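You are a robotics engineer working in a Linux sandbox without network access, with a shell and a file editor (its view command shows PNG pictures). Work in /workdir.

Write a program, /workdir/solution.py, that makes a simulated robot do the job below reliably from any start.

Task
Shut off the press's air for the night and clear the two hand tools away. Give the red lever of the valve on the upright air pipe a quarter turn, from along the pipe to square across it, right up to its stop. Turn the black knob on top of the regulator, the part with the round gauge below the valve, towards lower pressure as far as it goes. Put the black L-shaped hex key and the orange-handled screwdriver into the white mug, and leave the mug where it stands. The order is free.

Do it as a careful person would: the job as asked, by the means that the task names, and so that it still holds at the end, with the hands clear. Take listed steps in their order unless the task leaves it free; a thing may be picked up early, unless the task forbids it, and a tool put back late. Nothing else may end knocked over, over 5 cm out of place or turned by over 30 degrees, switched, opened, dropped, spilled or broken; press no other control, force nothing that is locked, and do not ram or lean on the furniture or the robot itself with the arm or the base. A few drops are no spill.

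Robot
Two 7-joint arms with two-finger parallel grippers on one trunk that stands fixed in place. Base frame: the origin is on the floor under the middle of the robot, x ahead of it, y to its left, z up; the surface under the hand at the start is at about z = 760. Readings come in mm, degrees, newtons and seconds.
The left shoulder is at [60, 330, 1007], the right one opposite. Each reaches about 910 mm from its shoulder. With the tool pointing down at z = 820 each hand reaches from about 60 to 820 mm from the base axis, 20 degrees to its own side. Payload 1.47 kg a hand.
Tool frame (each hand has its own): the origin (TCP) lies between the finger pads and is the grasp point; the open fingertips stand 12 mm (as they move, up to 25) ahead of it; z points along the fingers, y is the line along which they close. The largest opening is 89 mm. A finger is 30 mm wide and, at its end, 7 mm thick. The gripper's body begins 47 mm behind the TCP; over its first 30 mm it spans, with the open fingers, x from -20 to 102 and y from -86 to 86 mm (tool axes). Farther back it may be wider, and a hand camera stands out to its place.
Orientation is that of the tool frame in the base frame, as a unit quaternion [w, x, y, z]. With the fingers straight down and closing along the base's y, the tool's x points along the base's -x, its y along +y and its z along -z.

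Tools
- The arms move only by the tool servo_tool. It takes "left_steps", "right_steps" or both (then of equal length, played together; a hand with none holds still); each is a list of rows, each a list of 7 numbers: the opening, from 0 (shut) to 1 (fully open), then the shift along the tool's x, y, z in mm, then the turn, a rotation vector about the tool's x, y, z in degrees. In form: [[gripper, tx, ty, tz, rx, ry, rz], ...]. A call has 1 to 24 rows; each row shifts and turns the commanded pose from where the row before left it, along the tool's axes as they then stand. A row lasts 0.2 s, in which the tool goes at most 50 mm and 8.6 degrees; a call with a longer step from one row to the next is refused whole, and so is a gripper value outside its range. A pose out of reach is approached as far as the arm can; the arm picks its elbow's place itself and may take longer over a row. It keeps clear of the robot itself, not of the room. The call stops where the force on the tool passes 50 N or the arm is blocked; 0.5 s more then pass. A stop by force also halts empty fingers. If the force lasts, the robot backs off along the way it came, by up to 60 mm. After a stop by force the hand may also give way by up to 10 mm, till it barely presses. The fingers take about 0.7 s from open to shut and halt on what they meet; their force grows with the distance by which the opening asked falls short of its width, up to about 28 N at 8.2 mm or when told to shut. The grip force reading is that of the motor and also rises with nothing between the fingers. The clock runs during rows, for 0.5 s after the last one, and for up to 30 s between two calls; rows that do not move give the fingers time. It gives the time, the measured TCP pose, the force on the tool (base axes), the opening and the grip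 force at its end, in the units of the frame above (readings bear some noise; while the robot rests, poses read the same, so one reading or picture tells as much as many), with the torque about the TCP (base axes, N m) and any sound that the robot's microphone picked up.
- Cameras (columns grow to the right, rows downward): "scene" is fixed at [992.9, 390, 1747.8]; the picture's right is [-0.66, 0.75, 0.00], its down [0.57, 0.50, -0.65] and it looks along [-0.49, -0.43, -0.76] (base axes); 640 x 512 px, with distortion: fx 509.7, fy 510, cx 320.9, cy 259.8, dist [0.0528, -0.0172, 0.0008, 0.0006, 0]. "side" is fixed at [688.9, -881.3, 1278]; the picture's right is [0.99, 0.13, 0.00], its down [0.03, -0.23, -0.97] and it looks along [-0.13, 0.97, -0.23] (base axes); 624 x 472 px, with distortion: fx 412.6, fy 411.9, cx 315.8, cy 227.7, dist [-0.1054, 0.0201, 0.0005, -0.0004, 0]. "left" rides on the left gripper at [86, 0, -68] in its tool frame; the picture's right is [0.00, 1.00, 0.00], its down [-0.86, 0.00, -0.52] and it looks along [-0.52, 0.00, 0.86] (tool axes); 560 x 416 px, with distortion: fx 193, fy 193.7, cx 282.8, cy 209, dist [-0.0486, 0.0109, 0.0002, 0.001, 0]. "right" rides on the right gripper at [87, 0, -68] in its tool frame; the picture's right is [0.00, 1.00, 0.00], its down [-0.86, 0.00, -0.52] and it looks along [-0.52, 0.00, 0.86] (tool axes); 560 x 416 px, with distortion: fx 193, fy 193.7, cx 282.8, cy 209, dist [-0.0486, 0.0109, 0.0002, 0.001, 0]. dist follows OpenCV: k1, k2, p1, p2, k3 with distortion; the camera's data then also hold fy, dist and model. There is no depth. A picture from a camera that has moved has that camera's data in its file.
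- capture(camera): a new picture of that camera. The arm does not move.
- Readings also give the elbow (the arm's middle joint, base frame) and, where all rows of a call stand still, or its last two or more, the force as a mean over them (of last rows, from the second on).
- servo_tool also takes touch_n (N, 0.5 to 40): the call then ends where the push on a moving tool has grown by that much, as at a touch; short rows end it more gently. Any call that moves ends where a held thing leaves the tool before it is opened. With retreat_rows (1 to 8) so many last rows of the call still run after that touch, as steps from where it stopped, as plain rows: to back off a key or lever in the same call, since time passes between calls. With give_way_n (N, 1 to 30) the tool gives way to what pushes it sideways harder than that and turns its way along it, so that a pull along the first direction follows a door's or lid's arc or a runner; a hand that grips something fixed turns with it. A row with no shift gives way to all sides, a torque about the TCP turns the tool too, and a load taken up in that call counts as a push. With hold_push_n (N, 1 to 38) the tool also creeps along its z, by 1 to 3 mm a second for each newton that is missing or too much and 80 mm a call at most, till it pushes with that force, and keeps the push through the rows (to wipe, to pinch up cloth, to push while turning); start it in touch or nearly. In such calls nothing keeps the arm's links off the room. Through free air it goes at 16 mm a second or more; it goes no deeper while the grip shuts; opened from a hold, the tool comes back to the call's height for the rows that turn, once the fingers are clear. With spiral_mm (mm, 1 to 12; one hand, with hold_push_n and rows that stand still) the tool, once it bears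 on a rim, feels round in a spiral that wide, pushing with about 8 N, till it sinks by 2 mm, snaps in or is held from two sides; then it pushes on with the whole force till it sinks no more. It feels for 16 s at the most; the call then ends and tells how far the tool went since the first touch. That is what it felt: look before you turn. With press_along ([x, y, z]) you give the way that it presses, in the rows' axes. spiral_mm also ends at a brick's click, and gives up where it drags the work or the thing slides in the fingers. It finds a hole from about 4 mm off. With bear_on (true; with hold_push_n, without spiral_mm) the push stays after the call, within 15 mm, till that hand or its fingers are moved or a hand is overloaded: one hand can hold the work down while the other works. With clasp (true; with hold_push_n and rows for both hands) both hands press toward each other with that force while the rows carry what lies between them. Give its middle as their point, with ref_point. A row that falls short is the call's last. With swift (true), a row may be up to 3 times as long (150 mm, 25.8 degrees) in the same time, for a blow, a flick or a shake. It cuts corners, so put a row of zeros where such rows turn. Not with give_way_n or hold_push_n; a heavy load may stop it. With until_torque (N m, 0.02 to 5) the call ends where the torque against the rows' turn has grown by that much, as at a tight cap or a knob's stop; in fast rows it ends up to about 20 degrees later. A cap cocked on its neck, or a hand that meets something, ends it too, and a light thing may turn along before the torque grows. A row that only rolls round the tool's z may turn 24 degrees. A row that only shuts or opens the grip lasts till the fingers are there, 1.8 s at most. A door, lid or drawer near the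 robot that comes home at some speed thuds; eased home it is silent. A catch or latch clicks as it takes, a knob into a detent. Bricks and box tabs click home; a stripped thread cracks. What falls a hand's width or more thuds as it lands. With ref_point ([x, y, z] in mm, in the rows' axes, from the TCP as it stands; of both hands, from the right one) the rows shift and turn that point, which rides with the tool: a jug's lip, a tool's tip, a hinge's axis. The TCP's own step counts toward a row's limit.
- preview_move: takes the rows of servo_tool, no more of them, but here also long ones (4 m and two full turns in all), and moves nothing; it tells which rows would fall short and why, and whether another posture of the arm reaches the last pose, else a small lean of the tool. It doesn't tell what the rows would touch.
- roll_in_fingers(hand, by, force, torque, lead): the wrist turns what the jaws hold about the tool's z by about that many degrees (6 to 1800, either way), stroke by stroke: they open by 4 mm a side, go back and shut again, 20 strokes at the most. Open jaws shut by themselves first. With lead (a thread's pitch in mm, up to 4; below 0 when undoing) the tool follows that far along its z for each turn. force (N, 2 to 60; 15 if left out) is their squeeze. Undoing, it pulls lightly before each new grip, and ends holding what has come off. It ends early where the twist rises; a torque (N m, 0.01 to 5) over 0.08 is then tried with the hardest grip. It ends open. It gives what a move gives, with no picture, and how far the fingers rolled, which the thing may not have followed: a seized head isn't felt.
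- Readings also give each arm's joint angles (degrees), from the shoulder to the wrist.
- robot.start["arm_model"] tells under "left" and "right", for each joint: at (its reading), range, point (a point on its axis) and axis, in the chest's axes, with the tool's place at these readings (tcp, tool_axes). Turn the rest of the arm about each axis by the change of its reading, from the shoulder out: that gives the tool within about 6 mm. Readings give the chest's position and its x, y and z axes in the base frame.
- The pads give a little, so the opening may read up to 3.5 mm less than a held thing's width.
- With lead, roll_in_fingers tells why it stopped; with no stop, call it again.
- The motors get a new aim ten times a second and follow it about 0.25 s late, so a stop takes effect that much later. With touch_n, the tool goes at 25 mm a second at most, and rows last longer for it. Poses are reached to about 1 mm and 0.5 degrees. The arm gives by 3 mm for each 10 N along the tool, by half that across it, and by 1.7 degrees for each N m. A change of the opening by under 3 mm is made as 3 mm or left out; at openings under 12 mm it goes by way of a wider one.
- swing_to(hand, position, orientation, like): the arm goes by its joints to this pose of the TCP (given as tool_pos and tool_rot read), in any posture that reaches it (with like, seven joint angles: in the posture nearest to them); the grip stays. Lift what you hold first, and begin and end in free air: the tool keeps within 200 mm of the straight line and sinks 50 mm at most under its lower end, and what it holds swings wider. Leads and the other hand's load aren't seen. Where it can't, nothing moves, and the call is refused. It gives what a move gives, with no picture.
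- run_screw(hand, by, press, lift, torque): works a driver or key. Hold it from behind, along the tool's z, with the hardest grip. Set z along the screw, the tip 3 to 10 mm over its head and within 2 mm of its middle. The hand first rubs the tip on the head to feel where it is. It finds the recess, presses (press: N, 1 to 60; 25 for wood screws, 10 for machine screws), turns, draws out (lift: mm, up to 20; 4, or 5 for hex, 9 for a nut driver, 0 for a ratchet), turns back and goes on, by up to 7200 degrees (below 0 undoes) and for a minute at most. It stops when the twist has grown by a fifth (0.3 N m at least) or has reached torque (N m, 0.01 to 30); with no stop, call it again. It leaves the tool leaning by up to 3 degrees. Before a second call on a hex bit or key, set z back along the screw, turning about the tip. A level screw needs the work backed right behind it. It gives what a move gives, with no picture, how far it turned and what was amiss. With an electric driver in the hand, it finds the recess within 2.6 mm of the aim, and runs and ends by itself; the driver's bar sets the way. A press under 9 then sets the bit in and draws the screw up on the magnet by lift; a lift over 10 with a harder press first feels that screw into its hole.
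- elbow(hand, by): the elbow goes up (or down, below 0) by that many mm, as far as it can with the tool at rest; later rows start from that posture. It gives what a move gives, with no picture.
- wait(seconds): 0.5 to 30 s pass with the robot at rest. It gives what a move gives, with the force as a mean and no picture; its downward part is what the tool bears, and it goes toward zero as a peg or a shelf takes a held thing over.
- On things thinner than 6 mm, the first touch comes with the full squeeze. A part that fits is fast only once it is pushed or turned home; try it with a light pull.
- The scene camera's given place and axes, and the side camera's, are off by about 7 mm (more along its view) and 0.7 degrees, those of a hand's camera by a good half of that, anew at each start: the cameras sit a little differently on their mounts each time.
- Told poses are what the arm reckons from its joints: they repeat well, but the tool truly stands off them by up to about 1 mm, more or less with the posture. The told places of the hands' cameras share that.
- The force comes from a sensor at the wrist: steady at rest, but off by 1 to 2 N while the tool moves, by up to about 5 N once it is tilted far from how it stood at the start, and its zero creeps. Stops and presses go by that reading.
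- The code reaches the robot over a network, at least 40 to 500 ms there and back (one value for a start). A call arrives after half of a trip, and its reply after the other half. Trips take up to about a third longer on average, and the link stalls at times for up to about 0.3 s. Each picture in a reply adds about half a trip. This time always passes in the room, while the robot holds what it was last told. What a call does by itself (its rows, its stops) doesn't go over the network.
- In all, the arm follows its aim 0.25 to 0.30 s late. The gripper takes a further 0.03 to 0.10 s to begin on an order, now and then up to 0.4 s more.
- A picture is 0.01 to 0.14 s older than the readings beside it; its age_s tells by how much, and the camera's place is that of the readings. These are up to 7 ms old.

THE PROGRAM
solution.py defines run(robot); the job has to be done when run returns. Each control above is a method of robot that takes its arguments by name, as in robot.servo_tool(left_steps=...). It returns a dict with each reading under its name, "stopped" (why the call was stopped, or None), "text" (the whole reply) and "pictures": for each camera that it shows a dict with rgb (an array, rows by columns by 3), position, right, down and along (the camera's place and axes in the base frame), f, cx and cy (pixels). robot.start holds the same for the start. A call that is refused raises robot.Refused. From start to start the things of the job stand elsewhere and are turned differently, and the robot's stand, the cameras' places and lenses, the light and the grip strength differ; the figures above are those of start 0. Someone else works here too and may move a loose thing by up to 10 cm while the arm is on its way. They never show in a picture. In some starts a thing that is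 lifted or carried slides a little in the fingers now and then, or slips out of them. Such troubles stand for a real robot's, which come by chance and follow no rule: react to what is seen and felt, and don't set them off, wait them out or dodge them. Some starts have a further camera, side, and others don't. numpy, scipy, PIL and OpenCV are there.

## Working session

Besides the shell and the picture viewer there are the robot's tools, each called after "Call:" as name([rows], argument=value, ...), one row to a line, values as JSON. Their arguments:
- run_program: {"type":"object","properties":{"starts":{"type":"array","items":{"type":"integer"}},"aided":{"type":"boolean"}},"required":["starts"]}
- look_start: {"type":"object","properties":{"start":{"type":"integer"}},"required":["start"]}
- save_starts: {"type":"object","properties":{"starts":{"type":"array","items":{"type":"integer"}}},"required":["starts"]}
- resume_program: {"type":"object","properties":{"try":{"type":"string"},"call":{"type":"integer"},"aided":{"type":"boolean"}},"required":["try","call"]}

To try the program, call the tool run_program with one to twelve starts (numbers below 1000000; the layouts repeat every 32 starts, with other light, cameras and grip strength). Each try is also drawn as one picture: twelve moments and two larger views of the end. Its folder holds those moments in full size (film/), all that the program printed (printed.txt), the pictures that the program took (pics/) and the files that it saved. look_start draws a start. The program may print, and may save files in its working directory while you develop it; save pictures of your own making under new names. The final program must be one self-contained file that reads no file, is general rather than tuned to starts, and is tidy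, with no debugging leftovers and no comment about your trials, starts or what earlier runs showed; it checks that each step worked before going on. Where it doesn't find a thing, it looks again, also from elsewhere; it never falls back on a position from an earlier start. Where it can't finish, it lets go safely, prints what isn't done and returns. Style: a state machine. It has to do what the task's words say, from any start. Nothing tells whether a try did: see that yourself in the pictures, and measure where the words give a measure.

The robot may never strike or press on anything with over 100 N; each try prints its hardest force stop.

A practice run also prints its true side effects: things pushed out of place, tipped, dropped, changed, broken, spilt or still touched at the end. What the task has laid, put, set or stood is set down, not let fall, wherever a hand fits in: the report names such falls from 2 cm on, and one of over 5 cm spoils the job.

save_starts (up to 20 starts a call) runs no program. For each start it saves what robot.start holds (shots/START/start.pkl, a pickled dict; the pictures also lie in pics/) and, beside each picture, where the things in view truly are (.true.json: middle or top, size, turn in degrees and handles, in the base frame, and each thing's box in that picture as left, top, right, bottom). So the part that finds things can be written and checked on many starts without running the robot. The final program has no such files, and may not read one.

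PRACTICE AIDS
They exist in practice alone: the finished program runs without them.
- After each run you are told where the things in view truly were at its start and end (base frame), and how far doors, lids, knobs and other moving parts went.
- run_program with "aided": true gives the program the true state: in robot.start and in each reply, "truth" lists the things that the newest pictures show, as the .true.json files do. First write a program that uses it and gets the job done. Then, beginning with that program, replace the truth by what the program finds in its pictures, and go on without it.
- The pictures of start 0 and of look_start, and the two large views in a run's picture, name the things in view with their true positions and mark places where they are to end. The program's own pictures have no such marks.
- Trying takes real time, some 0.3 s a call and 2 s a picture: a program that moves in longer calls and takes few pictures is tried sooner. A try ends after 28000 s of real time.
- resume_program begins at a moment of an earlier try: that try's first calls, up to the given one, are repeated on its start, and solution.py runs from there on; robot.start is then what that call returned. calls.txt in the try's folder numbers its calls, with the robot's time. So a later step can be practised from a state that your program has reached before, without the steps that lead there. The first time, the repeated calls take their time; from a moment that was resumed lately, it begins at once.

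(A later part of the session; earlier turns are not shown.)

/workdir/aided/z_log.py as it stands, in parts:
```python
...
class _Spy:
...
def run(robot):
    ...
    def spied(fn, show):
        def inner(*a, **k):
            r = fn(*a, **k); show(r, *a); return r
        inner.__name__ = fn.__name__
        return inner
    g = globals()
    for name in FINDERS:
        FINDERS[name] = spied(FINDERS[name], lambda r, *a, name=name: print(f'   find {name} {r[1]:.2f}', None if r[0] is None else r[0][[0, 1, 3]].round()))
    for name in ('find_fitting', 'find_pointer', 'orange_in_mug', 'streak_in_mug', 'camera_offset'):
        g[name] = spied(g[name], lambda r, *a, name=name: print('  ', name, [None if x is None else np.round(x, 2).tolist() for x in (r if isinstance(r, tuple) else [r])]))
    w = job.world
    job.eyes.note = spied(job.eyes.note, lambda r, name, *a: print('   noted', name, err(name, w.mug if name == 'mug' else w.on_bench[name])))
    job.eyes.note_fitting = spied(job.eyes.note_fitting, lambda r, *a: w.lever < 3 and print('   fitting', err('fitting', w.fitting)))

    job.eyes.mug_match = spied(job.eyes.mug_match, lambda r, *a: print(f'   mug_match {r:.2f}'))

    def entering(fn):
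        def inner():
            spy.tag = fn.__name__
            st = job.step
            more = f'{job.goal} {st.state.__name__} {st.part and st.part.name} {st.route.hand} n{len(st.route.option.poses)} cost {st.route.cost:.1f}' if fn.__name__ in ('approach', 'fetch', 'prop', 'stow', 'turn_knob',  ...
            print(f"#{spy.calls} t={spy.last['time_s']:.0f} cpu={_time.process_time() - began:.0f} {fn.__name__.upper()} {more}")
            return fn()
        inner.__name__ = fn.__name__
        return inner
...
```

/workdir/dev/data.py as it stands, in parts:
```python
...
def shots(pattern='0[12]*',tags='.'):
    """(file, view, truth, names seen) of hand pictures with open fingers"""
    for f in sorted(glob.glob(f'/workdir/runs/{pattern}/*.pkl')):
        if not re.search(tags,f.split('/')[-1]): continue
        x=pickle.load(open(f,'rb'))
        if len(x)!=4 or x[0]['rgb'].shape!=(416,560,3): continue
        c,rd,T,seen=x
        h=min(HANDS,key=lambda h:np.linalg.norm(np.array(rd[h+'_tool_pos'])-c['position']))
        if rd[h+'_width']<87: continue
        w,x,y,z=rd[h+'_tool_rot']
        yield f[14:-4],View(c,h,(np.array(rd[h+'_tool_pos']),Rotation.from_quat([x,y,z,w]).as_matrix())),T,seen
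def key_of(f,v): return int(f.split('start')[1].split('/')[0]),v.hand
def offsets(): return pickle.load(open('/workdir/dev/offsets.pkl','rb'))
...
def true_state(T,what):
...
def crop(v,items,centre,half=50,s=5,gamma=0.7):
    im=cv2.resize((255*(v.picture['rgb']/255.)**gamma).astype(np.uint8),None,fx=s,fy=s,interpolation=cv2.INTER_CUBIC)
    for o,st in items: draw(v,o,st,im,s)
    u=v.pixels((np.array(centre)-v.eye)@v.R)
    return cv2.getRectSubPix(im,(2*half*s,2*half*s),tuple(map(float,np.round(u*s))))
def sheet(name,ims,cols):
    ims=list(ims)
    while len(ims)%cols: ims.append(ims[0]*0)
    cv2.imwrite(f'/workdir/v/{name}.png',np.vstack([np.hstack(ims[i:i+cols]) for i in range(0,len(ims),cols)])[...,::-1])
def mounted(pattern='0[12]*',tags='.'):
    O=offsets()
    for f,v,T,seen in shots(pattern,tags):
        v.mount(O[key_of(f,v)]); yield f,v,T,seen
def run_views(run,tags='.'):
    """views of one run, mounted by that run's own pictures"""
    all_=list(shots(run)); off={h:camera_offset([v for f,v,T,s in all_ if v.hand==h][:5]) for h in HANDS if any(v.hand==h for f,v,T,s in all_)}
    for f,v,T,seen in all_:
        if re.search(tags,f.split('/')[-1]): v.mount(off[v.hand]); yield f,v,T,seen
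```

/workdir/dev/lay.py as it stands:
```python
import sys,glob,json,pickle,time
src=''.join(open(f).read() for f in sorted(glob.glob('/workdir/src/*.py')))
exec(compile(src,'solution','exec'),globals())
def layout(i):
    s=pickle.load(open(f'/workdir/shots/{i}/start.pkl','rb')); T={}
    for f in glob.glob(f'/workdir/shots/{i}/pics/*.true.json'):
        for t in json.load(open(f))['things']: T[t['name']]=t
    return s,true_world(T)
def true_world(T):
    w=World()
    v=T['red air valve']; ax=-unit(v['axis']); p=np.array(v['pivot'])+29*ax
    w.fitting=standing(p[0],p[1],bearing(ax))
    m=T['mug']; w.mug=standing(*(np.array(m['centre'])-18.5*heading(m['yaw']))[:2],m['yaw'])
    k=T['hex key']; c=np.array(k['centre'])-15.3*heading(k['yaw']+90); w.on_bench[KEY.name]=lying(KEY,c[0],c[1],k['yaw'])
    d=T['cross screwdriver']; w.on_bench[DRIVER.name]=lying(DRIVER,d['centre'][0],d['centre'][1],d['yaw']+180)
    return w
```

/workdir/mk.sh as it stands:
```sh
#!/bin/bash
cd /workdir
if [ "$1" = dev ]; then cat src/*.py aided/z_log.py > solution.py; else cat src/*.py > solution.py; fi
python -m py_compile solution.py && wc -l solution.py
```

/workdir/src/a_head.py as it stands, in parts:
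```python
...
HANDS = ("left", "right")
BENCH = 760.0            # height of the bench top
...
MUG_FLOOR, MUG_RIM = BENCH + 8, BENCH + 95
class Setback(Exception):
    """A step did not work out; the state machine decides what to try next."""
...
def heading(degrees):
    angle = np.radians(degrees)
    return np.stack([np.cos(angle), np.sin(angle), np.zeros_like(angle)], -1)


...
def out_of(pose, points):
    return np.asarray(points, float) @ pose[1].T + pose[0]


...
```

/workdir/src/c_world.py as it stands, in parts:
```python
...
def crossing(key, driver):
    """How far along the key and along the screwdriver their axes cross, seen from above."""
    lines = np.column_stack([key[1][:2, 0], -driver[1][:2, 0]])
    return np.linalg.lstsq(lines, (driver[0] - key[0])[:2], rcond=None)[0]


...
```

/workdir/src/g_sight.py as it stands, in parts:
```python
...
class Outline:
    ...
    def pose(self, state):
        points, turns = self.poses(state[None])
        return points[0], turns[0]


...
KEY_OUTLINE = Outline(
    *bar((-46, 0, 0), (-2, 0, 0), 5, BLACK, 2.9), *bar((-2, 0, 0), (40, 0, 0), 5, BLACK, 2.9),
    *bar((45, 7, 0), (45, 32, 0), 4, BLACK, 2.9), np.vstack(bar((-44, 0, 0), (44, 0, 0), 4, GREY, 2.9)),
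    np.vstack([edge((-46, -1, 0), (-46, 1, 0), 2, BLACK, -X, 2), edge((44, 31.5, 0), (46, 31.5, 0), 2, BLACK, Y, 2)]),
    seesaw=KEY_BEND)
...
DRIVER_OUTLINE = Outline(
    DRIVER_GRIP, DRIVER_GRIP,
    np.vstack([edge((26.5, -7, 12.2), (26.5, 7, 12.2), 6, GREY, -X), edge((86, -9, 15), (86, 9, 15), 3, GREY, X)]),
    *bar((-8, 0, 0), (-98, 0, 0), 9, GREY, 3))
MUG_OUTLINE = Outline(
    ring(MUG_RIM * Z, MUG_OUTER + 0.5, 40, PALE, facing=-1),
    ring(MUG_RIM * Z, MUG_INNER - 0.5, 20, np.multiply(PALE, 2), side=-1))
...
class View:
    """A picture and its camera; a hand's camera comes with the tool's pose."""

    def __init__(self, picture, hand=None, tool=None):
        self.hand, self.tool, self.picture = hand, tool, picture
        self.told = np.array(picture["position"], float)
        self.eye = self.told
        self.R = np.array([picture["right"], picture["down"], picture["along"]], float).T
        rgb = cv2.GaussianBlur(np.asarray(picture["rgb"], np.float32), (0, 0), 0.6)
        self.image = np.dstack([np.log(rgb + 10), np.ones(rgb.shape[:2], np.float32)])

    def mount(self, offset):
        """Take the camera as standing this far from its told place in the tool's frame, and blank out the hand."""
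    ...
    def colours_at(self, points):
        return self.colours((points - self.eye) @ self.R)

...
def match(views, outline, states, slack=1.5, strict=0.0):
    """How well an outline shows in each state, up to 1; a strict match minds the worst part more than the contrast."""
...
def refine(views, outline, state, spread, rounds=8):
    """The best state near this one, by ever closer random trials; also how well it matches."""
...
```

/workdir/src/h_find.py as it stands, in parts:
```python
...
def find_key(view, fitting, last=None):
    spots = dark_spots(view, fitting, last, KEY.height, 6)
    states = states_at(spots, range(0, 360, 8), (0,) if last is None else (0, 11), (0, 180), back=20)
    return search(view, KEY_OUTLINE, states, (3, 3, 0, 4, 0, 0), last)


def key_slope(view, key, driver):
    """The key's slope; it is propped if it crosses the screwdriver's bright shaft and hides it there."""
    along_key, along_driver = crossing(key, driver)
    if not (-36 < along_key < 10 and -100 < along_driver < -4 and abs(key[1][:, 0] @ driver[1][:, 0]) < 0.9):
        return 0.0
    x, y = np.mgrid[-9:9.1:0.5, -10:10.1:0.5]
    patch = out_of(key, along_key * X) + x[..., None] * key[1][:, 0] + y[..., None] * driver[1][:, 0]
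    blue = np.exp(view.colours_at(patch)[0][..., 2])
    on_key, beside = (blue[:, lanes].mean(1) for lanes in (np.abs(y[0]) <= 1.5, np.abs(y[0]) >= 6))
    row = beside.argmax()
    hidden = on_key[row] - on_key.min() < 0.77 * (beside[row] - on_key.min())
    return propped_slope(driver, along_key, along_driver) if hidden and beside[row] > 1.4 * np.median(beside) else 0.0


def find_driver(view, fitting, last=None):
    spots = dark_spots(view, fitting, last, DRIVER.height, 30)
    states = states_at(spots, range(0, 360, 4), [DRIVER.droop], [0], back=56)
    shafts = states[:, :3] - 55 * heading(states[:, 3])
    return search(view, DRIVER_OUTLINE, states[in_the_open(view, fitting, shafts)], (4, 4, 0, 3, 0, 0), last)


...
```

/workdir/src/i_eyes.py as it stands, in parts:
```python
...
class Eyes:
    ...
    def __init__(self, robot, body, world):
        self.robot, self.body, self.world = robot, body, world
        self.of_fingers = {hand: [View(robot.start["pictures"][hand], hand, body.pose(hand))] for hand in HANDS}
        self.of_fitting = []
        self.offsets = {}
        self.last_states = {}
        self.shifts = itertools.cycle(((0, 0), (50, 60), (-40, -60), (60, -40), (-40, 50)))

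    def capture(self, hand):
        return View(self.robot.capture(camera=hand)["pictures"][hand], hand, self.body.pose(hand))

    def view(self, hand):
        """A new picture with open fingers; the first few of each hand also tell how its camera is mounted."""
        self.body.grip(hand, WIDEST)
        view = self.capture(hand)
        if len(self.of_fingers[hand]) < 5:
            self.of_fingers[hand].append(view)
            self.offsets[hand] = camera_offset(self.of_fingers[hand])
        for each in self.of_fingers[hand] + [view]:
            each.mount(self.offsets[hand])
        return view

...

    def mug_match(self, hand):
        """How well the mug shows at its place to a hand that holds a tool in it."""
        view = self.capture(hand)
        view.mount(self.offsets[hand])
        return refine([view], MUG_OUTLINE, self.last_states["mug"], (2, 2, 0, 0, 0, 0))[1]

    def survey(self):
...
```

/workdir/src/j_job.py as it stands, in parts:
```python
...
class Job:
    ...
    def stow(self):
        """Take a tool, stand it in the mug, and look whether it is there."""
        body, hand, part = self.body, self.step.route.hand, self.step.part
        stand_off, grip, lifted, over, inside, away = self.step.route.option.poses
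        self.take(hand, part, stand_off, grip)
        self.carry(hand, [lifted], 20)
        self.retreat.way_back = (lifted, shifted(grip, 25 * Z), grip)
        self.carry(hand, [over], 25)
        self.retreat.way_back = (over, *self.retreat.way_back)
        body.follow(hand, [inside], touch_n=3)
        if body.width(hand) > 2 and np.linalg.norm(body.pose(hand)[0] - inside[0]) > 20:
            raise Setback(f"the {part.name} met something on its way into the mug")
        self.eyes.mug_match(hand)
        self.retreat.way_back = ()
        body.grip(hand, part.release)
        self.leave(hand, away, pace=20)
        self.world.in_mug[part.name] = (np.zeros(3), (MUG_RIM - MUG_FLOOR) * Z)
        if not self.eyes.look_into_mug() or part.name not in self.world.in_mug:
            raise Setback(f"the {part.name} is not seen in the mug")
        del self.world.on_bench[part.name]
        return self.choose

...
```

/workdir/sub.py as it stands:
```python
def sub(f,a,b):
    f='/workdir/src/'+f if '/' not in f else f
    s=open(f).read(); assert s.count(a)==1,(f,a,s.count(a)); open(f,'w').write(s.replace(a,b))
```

View /workdir/v/h.png

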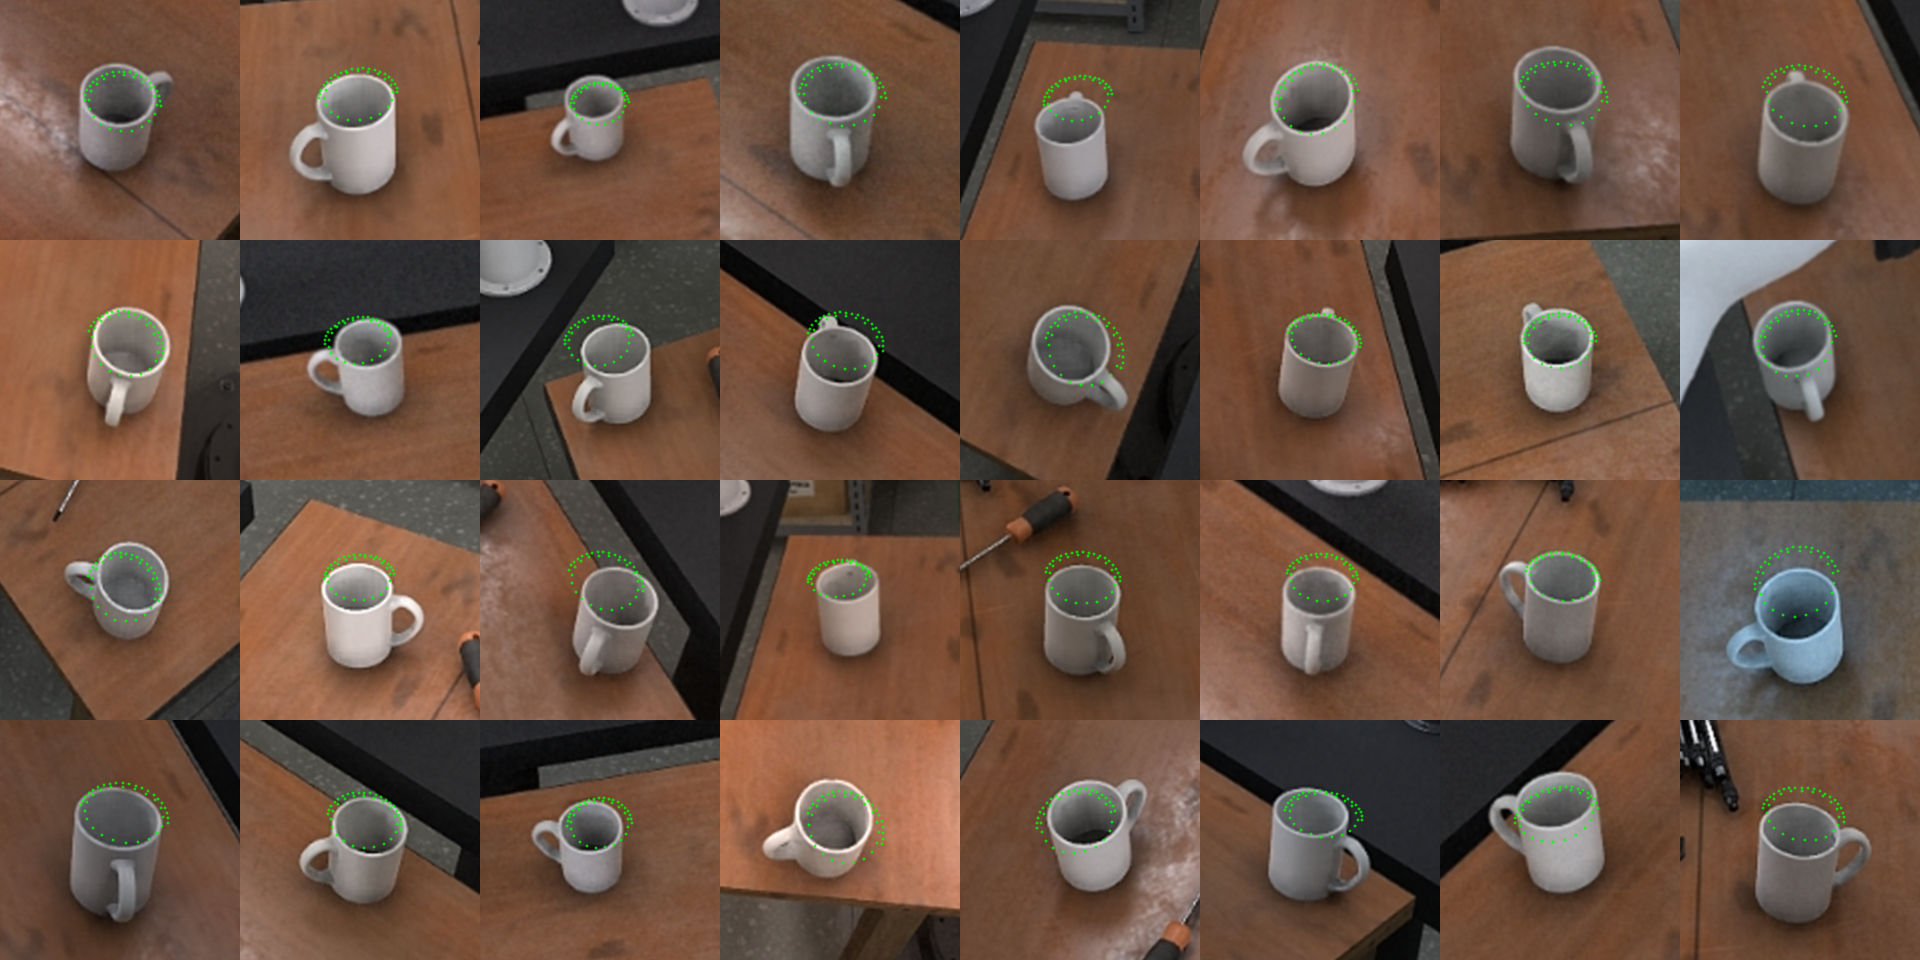

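```bash
cd /workdir && export OMP_NUM_THREADS=1 && python - <<'E'
from sub import sub
sub('i_eyes.py','''    def capture(self, hand):
        return View(self.robot.capture(camera=hand)["pictures"][hand], hand, self.body.pose(hand))

''','''    def capture(self, camera):
        return self.robot.capture(camera=camera)["pictures"][camera]

''')
sub('i_eyes.py','''        view = self.capture(hand)
        if len(''','''        view = View(self.capture(hand), self.body.pose(hand))
        if len(''')
sub('i_eyes.py','''{hand: [View(robot.start["pictures"][hand], hand, body.pose(hand))] for hand in HANDS}
        self.of_fitting = []
''','''{hand: [View(robot.start["pictures"][hand], body.pose(hand))] for hand in HANDS}
        self.of_fitting = []
        self.of_scene = View(robot.start["pictures"]["scene"])
''')
sub('i_eyes.py','''    def mug_match(self, hand):
        """How well the mug shows at its place to a hand that holds a tool in it."""
        view = self.capture(hand)
        view.mount(self.offsets[hand])
        return refine([view], MUG_OUTLINE, self.last_states["mug"], (2, 2, 0, 0, 0, 0))[1]
''','''    def mug_has_moved(self):
        """Whether the fixed camera now shows bare bench where it showed the mug."""
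        view = View(self.capture("scene"))
        moved = bared_bench(self.of_scene, view, self.world.mug[0]) > 0.12
        if moved:
            self.of_scene = view
        return moved
''')
sub('g_sight.py','''    def __init__(self, picture, hand=None, tool=None):
        self.hand, self.tool, self.picture = hand, tool, picture
''','''    def __init__(self, picture, tool=None):
        self.picture, self.tool = picture, tool
''')
sub('j_job.py','''        self.eyes.mug_match(hand)
''','')
sub('j_job.py','''        self.retreat.way_back = (over, *self.retreat.way_back)
''','''        if self.eyes.mug_has_moved():
            raise Setback("the mug is not where it was")
        self.retreat.way_back = (over, *self.retreat.way_back)
''')
open('src/h_find.py','a').write('''

def bared_bench(before, now, mug):
    """The share of the mug's place that has turned from white to the colour of wood between two fixed views."""
    x, y = np.mgrid[-64:65:2, -64:65:2]
    points = mug + (BENCH + MUG_RIM) / 2 * Z + np.stack([x, y], -1) @ now.R[:, :2].T
    warmer = (now.colours_at(points)[0] - before.colours_at(points)[0]) @ (1, 0, -1)
    return np.mean(warmer[np.hypot(x, y) <= 64] > 0.3)
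''')
s=open('aided/z_log.py').read()
s=s.replace("""    job.eyes.mug_match = spied(job.eyes.mug_match, lambda r, *a: print(f'   mug_match {r:.2f}'))

""","").replace("'streak_in_mug', 'camera_offset'","'streak_in_mug', 'camera_offset', 'bared_bench'")
open('aided/z_log.py','w').write(s)
s=open('dev/data.py').read()
s=s.replace("        yield f[14:-4],View(c,h,(np.array(rd[h+'_tool_pos']),Rotation.from_quat([x,y,z,w]).as_matrix())),T,seen",
"        v=View(c,(np.array(rd[h+'_tool_pos']),Rotation.from_quat([x,y,z,w]).as_matrix())); v.hand=h\n        yield f[14:-4],v,T,seen")
open('dev/data.py','w').write(s)
E
grep -n "\.hand\b" src/g_sight.py src/h_find.py src/i_eyes.py; cat > dev/sc3.py <<'E'
from data import *
for i in range(32):
    s,w=layout(i)
    p=s['pictures']['scene']; v=View(p); out=[]
    # imitate a moved mug by shifting the picture
    px=p['f']/np.linalg.norm(v.eye-w.mug[0]-810*Z)
    for d in (10,20,40,80):
        r=[]
        for a in (0,90,180,270):
            sh=np.round(d*px*heading(a)[:2]).astype(int)
            r.append(bared_bench(v,View(dict(p,rgb=np.roll(p['rgb'],sh,(0,1)))),w.mug[0]))
        out.append(np.round(r,2))
    print(i,*out)
E
cd dev; python sc3.py
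```

```text
src/i_eyes.py:45:        return self.view(route.hand)
0 [0.04 0.03 0.05 0.04] [0.1  0.06 0.11 0.11] [0.24 0.08 0.27 0.26] [0.52 0.15 0.51 0.57]
1 [0.08 0.06 0.05 0.1 ] [0.15 0.13 0.12 0.18] [0.27 0.28 0.22 0.36] [0.5  0.62 0.48 0.68]
2 [0.02 0.05 0.07 0.08] [0.02 0.09 0.13 0.15] [0.01 0.22 0.26 0.32] [0.   0.41 0.53 0.61]
3 [0.03 0.06 0.05 0.06] [0.09 0.13 0.11 0.16] [0.23 0.29 0.24 0.34] [0.47 0.57 0.45 0.62]
4 [0.06 0.07 0.   0.06] [0.13 0.15 0.01 0.14] [0.26 0.29 0.13 0.29] [0.45 0.36 0.37 0.55]
5 [0.   0.01 0.05 0.02] [0.05 0.05 0.11 0.06] [0.17 0.18 0.24 0.22] [0.41 0.49 0.42 0.56]
6 [0.   0.06 0.04 0.02] [0.03 0.14 0.09 0.08] [0.15 0.31 0.21 0.17] [0.39 0.62 0.39 0.3 ]
7 [0.06 0.06 0.   0.06] [0.12 0.15 0.06 0.15] [0.24 0.31 0.17 0.31] [0.49 0.62 0.42 0.56]
8 [0.04 0.08 0.03 0.05] [0.12 0.18 0.12 0.16] [0.24 0.34 0.24 0.26] [0.48 0.61 0.48 0.21]
9 [0.02 0.07 0.1  0.09] [0.03 0.14 0.19 0.18] [0.   0.24 0.34 0.33] [0.   0.42 0.63 0.62]
10 [0.01 0.04 0.06 0.05] [0.02 0.08 0.15 0.11] [0.01 0.13 0.32 0.24] [0.   0.12 0.57 0.53]
11 [0.01 0.07 0.03 0.03] [0.02 0.17 0.13 0.08] [0.03 0.36 0.31 0.14] [0.02 0.69 0.57 0.17]
12 [0.06 0.04 0.05 0.07] [0.15 0.15 0.15 0.15] [0.29 0.31 0.29 0.27] [0.53 0.58 0.51 0.34]
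13 [0.05 0.07 0.04 0.05] [0.13 0.19 0.11 0.15] [0.26 0.35 0.23 0.3 ] [0.49 0.65 0.47 0.37]
14 [0.03 0.07 0.04 0.06] [0.09 0.17 0.11 0.17] [0.22 0.34 0.24 0.35] [0.46 0.63 0.48 0.5 ]
15 [0.03 0.01 0.05 0.1 ] [0.09 0.02 0.08 0.19] [0.21 0.03 0.17 0.34] [0.27 0.01 0.3  0.65]
16 [0.03 0.05 0.06 0.05] [0.1  0.12 0.15 0.12] [0.26 0.27 0.31 0.26] [0.47 0.49 0.52 0.5 ]
17 [0.09 0.07 0.05 0.06] [0.19 0.18 0.14 0.17] [0.3  0.35 0.24 0.31] [0.44 0.66 0.51 0.6 ]
18 [0.01 0.08 0.   0.  ] [0.04 0.2  0.05 0.  ] [0.07 0.35 0.17 0.01] [0.08 0.6  0.41 0.01]
19 [0.07 0.09 0.04 0.07] [0.12 0.18 0.08 0.16] [0.24 0.38 0.22 0.36] [0.29 0.57 0.48 0.66]
20 [0.08 0.09 0.02 0.08] [0.14 0.16 0.07 0.15] [0.26 0.33 0.2  0.31] [0.46 0.63 0.45 0.61]
21 [0.06 0.06 0.   0.07] [0.14 0.17 0.06 0.18] [0.22 0.32 0.18 0.34] [0.27 0.61 0.43 0.53]
22 [0.07 0.06 0.05 0.09] [0.16 0.15 0.14 0.19] [0.27 0.3  0.27 0.35] [0.5  0.6  0.53 0.67]
23 [0.01 0.   0.   0.01] [0.06 0.04 0.06 0.07] [0.2  0.09 0.19 0.29] [0.39 0.32 0.5  0.57]
24 [0.06 0.07 0.04 0.06] [0.12 0.16 0.1  0.17] [0.25 0.35 0.21 0.33] [0.48 0.65 0.42 0.59]
25 [0.04 0.08 0.08 0.05] [0.07 0.19 0.19 0.09] [0.08 0.36 0.34 0.16] [0.05 0.65 0.58 0.21]
26 [0.08 0.07 0.07 0.08] [0.15 0.14 0.14 0.18] [0.22 0.31 0.27 0.36] [0.2  0.59 0.52 0.64]
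27 [0.05 0.04 0.06 0.06] [0.12 0.1  0.13 0.13] [0.26 0.24 0.25 0.27] [0.47 0.48 0.23 0.5 ]
28 [0.02 0.08 0.06 0.02] [0.07 0.15 0.12 0.05] [0.21 0.33 0.25 0.09] [0.43 0.59 0.38 0.11]
29 [0.01 0.1  0.11 0.04] [0.01 0.17 0.19 0.06] [0.   0.31 0.35 0.1 ] [0.   0.63 0.65 0.13]
30 [0.01 0.06 0.08 0.09] [0.03 0.1  0.15 0.15] [0.08 0.18 0.29 0.32] [0.11 0.26 0.52 0.58]
31 [0.1  0.09 0.04 0.07] [0.18 0.16 0.12 0.16] [0.29 0.31 0.23 0.29] [0.56 0.61 0.52 0.59]
```

```bash
cd /workdir/dev && export OMP_NUM_THREADS=1 && cat > ks.py <<'E'
from data import *
ims=[]
for run,tag in (('024_start123','^10_'),('024_start129','^12_'),('024_start120','^16_')):
    for f,v,T,seen in run_views(run,tag):
        k=true_state(T,'key'); d=true_state(T,'driver')
        w=true_world(T)
        ks,sc=find_key(v,w.fitting,k); ds,sd=find_driver(v,w.fitting,d)
        key,driver=KEY_OUTLINE.pose(ks),DRIVER_OUTLINE.pose(ds)
        along_key, along_driver = crossing(key, driver)
        x, y = np.mgrid[-9:9.1:0.5, -10:10.1:0.5]
        patch = out_of(key, along_key * X) + x[..., None] * key[1][:, 0] + y[..., None] * driver[1][:, 0]
        blue = np.exp(v.colours_at(patch)[0][..., 2])
        on_key, beside = (blue[:, lanes].mean(1) for lanes in (np.abs(y[0]) <= 1.5, np.abs(y[0]) >= 6))
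        row = beside.argmax()
        print(f,k,ks,sc,along_key,along_driver,(on_key[row] - on_key.min())/(beside[row] - on_key.min()),beside[row]/np.median(beside))
        print(on_key.round(),beside.round(),sep='\n')
        ims.append(crop(v,[],key[0],half=50,s=5))
sheet('h',ims,3)
E
python ks.py; grep -n -B12 -A3 'does not lie' ../runs/024_start123/printed.txt ../runs/024_start129/printed.txt | cut -c1-220
```

```text
024_start123/10_prop [ 357.89 -203.37  762.5   129.      9.7     0.  ] [ 358.5  -203.33  762.5   128.82   11.      0.  ] 0.7436182 -11.112717356931858 -58.00897040314786 0.02698206 1.3958379
[42. 42. 43. 43. 43. 43. 43. 42. 42. 42. 43. 43. 43. 43. 44. 44. 44. 44. 44. 43. 43. 43. 43. 43. 44. 44. 45. 45. 44. 44. 44. 45. 46. 50. 54. 59. 64.]
[ 85.  86.  87.  88.  89.  91.  92.  93.  95.  96.  97.  98.  99.  99.  99.  98.  98.  97.  96.  95.  95.  97. 101. 108. 118. 129. 135. 135. 127. 118. 111. 104.  91.  78.  66.  54.  46.]
024_start129/12_prop [ 618.75 -217.71  762.5    64.     10.92    0.  ] [ 617.16 -217.08  762.5    63.91   11.      0.  ] 0.86170626 -1.865255273149909 -67.88490417520697 0.07735836 1.3970621
[58. 58. 58. 58. 58. 57. 57. 56. 55. 55. 55. 57. 58. 63. 69. 75. 81. 86. 84. 82. 75. 68. 63. 59. 57. 56. 56. 56. 56. 56. 56. 55. 55. 54. 54. 54. 54.]
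[63. 63. 63. 63. 63. 62. 62. 62. 62. 63. 63. 63. 63. 64. 64. 64. 64. 64. 64. 65. 67. 71. 77. 82. 86. 88. 86. 81. 75. 68. 62. 55. 48. 42. 38. 36. 34.]
024_start120/16_prop [ 740.28   85.83  762.5  -130.     10.31    0.  ] [ 739.95   85.09  762.5  -130.03   10.31    0.  ] 0.9454413 -6.893111241312372 -60.61019618873303 0.14236017 3.2569487
[ 48.  48.  49.  50.  50.  51.  52.  52.  53.  53.  54.  54.  55.  56.  56.  57.  57.  58.  58.  58.  57.  56.  56.  56.  57.  57.  58.  58.  60.  67.  77.  92. 102. 109. 101.  90.  77.]
[ 35.  34.  33.  32.  31.  30.  30.  30.  31.  34.  41.  49.  58.  65.  71.  76.  87. 101. 113. 121.  99.  76.  54.  43.  37.  35.  34.  34.  34.  35.  36.  37.  37.  37.  38.  39.  40.]
../runs/024_start123/printed.txt-91-     #102 t=172 r n24 [325.0, -136.8, 785.6] F [0.5, 0.2, -0.3] w 6.4   
../runs/024_start123/printed.txt-92-        true hex key [317.0, -161.0, 763.0] 107.0 0
../runs/024_start123/printed.txt-93-     #103 t=177 r n21 [342.3, -183.9, 790.4] F [0.4, 0.6, -0.8] w 6.4   
../runs/024_start123/printed.txt-94-        true hex key [346.0, -212.0, 772.0] 129.0 11
../runs/024_start123/printed.txt-95-     #104 t=178 r n1 [342.3, -184.0, 790.1] F [0.6, 0.1, -0.3] w 12.8   
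../runs/024_start123/printed.txt-96-     #105 t=179 r n2 [333.6, -175.0, 859.6] F [0.6, 0.0, -0.4] w 12.8   
../runs/024_start123/printed.txt-97-     #106 t=181 r n1 [333.6, -175.0, 859.4] F [0.5, -0.2, -0.4] w 88.4   
../runs/024_start123/printed.txt-98-   picture 10 right
../runs/024_start123/printed.txt-99-   find screwdriver 0.71 [ 331. -258.  233.]
../runs/024_start123/printed.txt-100-   noted screwdriver [ 330.5 -258.  -127.1   -4.2] err [ 0.5 -3.  -1.1  0. ]
../runs/024_start123/printed.txt-101-   find hex key 0.74 [ 359. -203.  129.]
../runs/024_start123/printed.txt-102-   noted hex key [ 359.1 -203.3  129.2   -0. ] err [ 1.2  0.1  0.2 -9.7]
../runs/024_start123/printed.txt:103:Setback in 'prop': the hex key does not lie on the shaft.
../runs/024_start123/printed.txt-104-#107 t=181 cpu=14 RECOVER 
../runs/024_start123/printed.txt-105-#107 t=181 cpu=14 SURVEY 
../runs/024_start123/printed.txt-106-   picture 11 left
--
../runs/024_start129/printed.txt-112-        true hex key [626.0, -150.0, 764.0] 60.0 1
../runs/024_start129/printed.txt-113-     #126 t=235 r n14 [625.0, -197.1, 791.4] F [-0.7, 0.8, 2.4] w 6.3   
../runs/024_start129/printed.txt-114-        true hex key [600.0, -211.0, 774.0] 59.0 10
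../runs/024_start129/printed.txt-115-     #127 t=236 r n1 [625.3, -197.7, 791.8] F [0.5, 0.3, 2.9] w 12.9   
../runs/024_start129/printed.txt-116-        true hex key [606.0, -212.0, 771.0] 66.0 11
../runs/024_start129/printed.txt-117-     #128 t=238 r n2 [631.4, -186.9, 860.2] F [-0.2, 0.4, 0.4] w 12.9   
../runs/024_start129/printed.txt-118-     #129 t=239 r n1 [631.0, -186.5, 859.6] F [0.2, 0.3, 0.2] w 88.4   
../runs/024_start129/printed.txt-119-   picture 12 right
../runs/024_start129/printed.txt-120-   find screwdriver 0.82 [ 565. -174.  139.]
../runs/024_start129/printed.txt-121-   noted screwdriver [ 565.1 -174.4  138.8   -4.2] err [-2.9  0.6 -0.2  0. ]
../runs/024_start129/printed.txt-122-   find hex key 0.86 [ 617. -217.   64.]
../runs/024_start129/printed.txt-123-   noted hex key [ 615.8 -218.    63.2   -0. ] err [ -2.9  -0.3  -0.8 -10.9]
../runs/024_start129/printed.txt:124:Setback in 'prop': the hex key does not lie on the shaft.
../runs/024_start129/printed.txt-125-#130 t=239 cpu=16 RECOVER 
../runs/024_start129/printed.txt-126-#130 t=239 cpu=16 SURVEY 
../runs/024_start129/printed.txt-127-   picture 13 left
```

```bash
cd /workdir && grep -n "mug_has_moved\|bared_bench\|mug_match" src/*.py aided/z_log.py && ./mk.sh dev
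```

```text
src/h_find.py:128:def bared_bench(before, now, mug):
src/i_eyes.py:147:    def mug_has_moved(self):
src/i_eyes.py:150:        moved = bared_bench(self.of_scene, view, self.world.mug[0]) > 0.12
src/j_job.py:238:        if self.eyes.mug_has_moved():
aided/z_log.py:82:    for name in ('find_fitting', 'find_pointer', 'orange_in_mug', 'streak_in_mug', 'camera_offset', 'bared_bench'):
1875 solution.py
```

View /workdir/v/h.png

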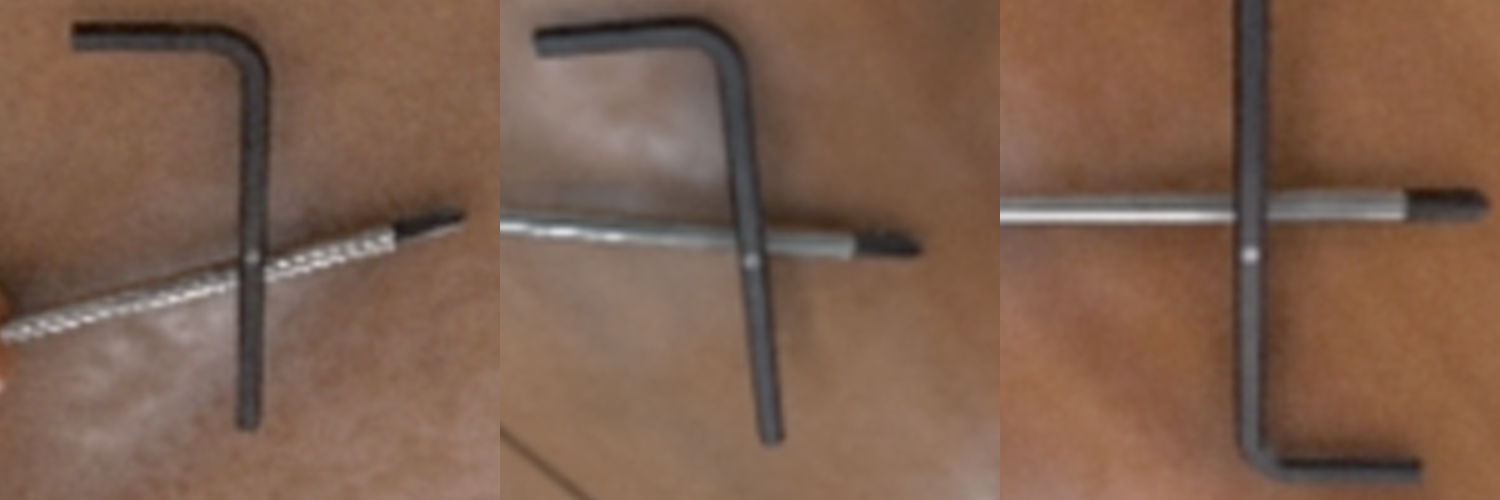

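```bash
cd /workdir/dev && export OMP_NUM_THREADS=1 && cat offs2.py | head -20; timeout 500 python offs2.py | tail -3; cat > ks2.py <<'E'
from data import *
rows=[]
for f,v,T,seen in mounted('0[12]*','prop|approach|survey|fetch'):
    if 'hex key' not in T or 'cross screwdriver' not in T or T['hex key']['centre'][2]>785 or T['cross screwdriver']['centre'][2]>790: continue
    try: k=true_state(T,'key'); d=true_state(T,'driver')
    except Exception: continue
    key,driver=KEY_OUTLINE.pose(k),DRIVER_OUTLINE.pose(d)
    a,b=crossing(key,driver)
    if not (-45<a<20 and -105<b<0): continue
    if match([v],KEY_OUTLINE,k[None],3.5)[0]<0.2 : continue
    ks,sc=refine([v],KEY_OUTLINE,k,(3,3,0,4,0,0)); ds,sd=refine([v],DRIVER_OUTLINE,d,(4,4,0,3,0,0))
    if sc<0.48 or sd<0.5: continue
    key,driver=KEY_OUTLINE.pose(ks),DRIVER_OUTLINE.pose(ds)
    along_key, along_driver = crossing(key, driver)
    x, y = np.mgrid[-9:9.1:0.5, -10:10.1:0.5]
    patch = out_of(key, along_key * X) + x[..., None] * key[1][:, 0] + y[..., None] * driver[1][:, 0]
    blue = np.exp(v.colours_at(patch)[0][..., 2])
    on_key, beside = (blue[:, lanes].mean(1) for lanes in (np.abs(y[0]) <= 1.5, np.abs(y[0]) >= 6))
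    row = beside.argmax()
    rows.append((f,k[4],along_key,along_driver,(on_key[row] - on_key.min())/(beside[row] - on_key.min()),beside[row]/np.median(beside),beside[row]/beside.min()))
pos=[r for r in rows if r[1]>=6]; neg=[r for r in rows if r[1]<6]
print(len(pos),len(neg))
for r in pos:
    if r[4]>0.6 or r[5]<1.5: print('pos',r[0],np.round(r[1:],2))
for r in neg: print('neg',r[0],np.round(r[1:],2))
E
timeout 500 python ks2.py
```

```text
from data import *
O=offsets(); by={}
for f,v,T,seen in shots('02[1-9]*'):
    by.setdefault(key_of(f,v),[]).append(v)
for k,vs in by.items():
    if k not in O: O[k]=camera_offset(vs[:5])
pickle.dump(O,open('offsets.pkl','wb')); print(len(O))
print(sum(1 for _ in shots()), sum(1 for _ in shots('02[12]*')))
103
1436 334
143 17
pos 018_start18/07_prop1 [  9.08  -5.09 -78.42   0.61   2.06   2.37]
pos 019_start18/09_prop1 [ 10.31  -5.91 -64.28   0.63   2.37   2.95]
pos 019_start27/05_prop1 [  9.7   -9.15 -67.     0.02   1.48   3.52]
pos 020_start28/09_prop1 [ 10.31  -7.17 -64.31   0.62   2.53   3.07]
pos 023_start113/15_approach [  9.7   -7.91 -64.48   0.07   1.27   2.56]
pos 023_start113/17_approach [  9.7   -8.17 -64.36   0.08   1.31   2.82]
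pos 023_start113/19_approach [  9.7   -8.02 -63.79   0.07   1.3    2.9 ]
pos 023_start113/21_approach [  9.7   -8.08 -63.18   0.06   1.28   2.8 ]
pos 023_start113/23_approach [  9.7   -8.77 -63.79   0.05   1.28   2.77]
pos 023_start113/25_approach [  9.7   -8.42 -63.2    0.11   1.28   2.76]
pos 023_start113/27_approach [  9.7   -8.37 -65.     0.07   1.25   2.67]
pos 024_start123/10_prop [  9.7  -10.63 -58.04   0.03   1.4    3.3 ]
pos 024_start129/12_prop [ 10.92  -1.79 -67.83   0.08   1.4    2.58]
neg 019_start25/11_prop1 [  0.     1.06 -90.07   0.58   2.38   2.79]
neg 019_start25/12_prop0 [  0.     2.28 -89.34   0.22   1.89   2.6 ]
neg 019_start25/13_prop1 [  0.    -0.68 -85.8    1.17   1.7    2.86]
neg 019_start25/14_prop0 [  0.    -0.24 -85.82   1.32   2.05   3.52]
neg 019_start25/15_prop1 [  0.    -2.19 -57.38   1.17   4.37   5.46]
neg 019_start25/16_prop0 [  0.    -1.86 -57.28   0.88   3.31   5.42]
neg 019_start25/17_prop1 [  0.    -2.82 -58.04   1.12   4.43   5.93]
neg 019_start25/18_prop0 [  0.    -2.1  -58.19   1.05   3.5    6.91]
neg 019_start25/19_prop1 [  0.    -1.98 -60.22   1.16   4.16   5.19]
neg 019_start25/20_prop0 [  0.    -1.56 -59.78   0.96   3.29   6.61]
neg 019_start25/21_prop1 [  0.    -4.08 -66.63   0.97   4.06   4.84]
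neg 019_start25/22_prop0 [  0.    -3.47 -66.41   0.99   2.53   4.19]
neg 019_start25/23_prop1 [  0.    -6.64 -65.22   0.92   3.79   4.97]
neg 019_start25/24_prop0 [  0.    -6.21 -64.67   0.9    3.     5.95]
neg 019_start25/25_prop1 [  0.    -5.68 -64.48   0.96   3.95   5.19]
neg 019_start25/26_prop0 [  0.    -4.86 -64.39   0.96   3.07   5.2 ]
neg 019_start25/27_prop1 [  0.    -5.79 -64.05   0.98   3.65   5.53]
```

```bash
cd /workdir && python - <<'E'
from sub import sub
sub('h_find.py',"hidden and beside[row] > 1.4 * np.median(beside) else 0.0","hidden and beside[row] > 1.6 * beside.min() else 0.0")
E
./mk.sh dev; awk 'length>120{print FILENAME": "FNR": "length}' src/*.py
```

```text
1875 solution.py
src/g_sight.py: 13: 121
src/h_find.py: 77: 121
src/j_job.py: 161: 121
```

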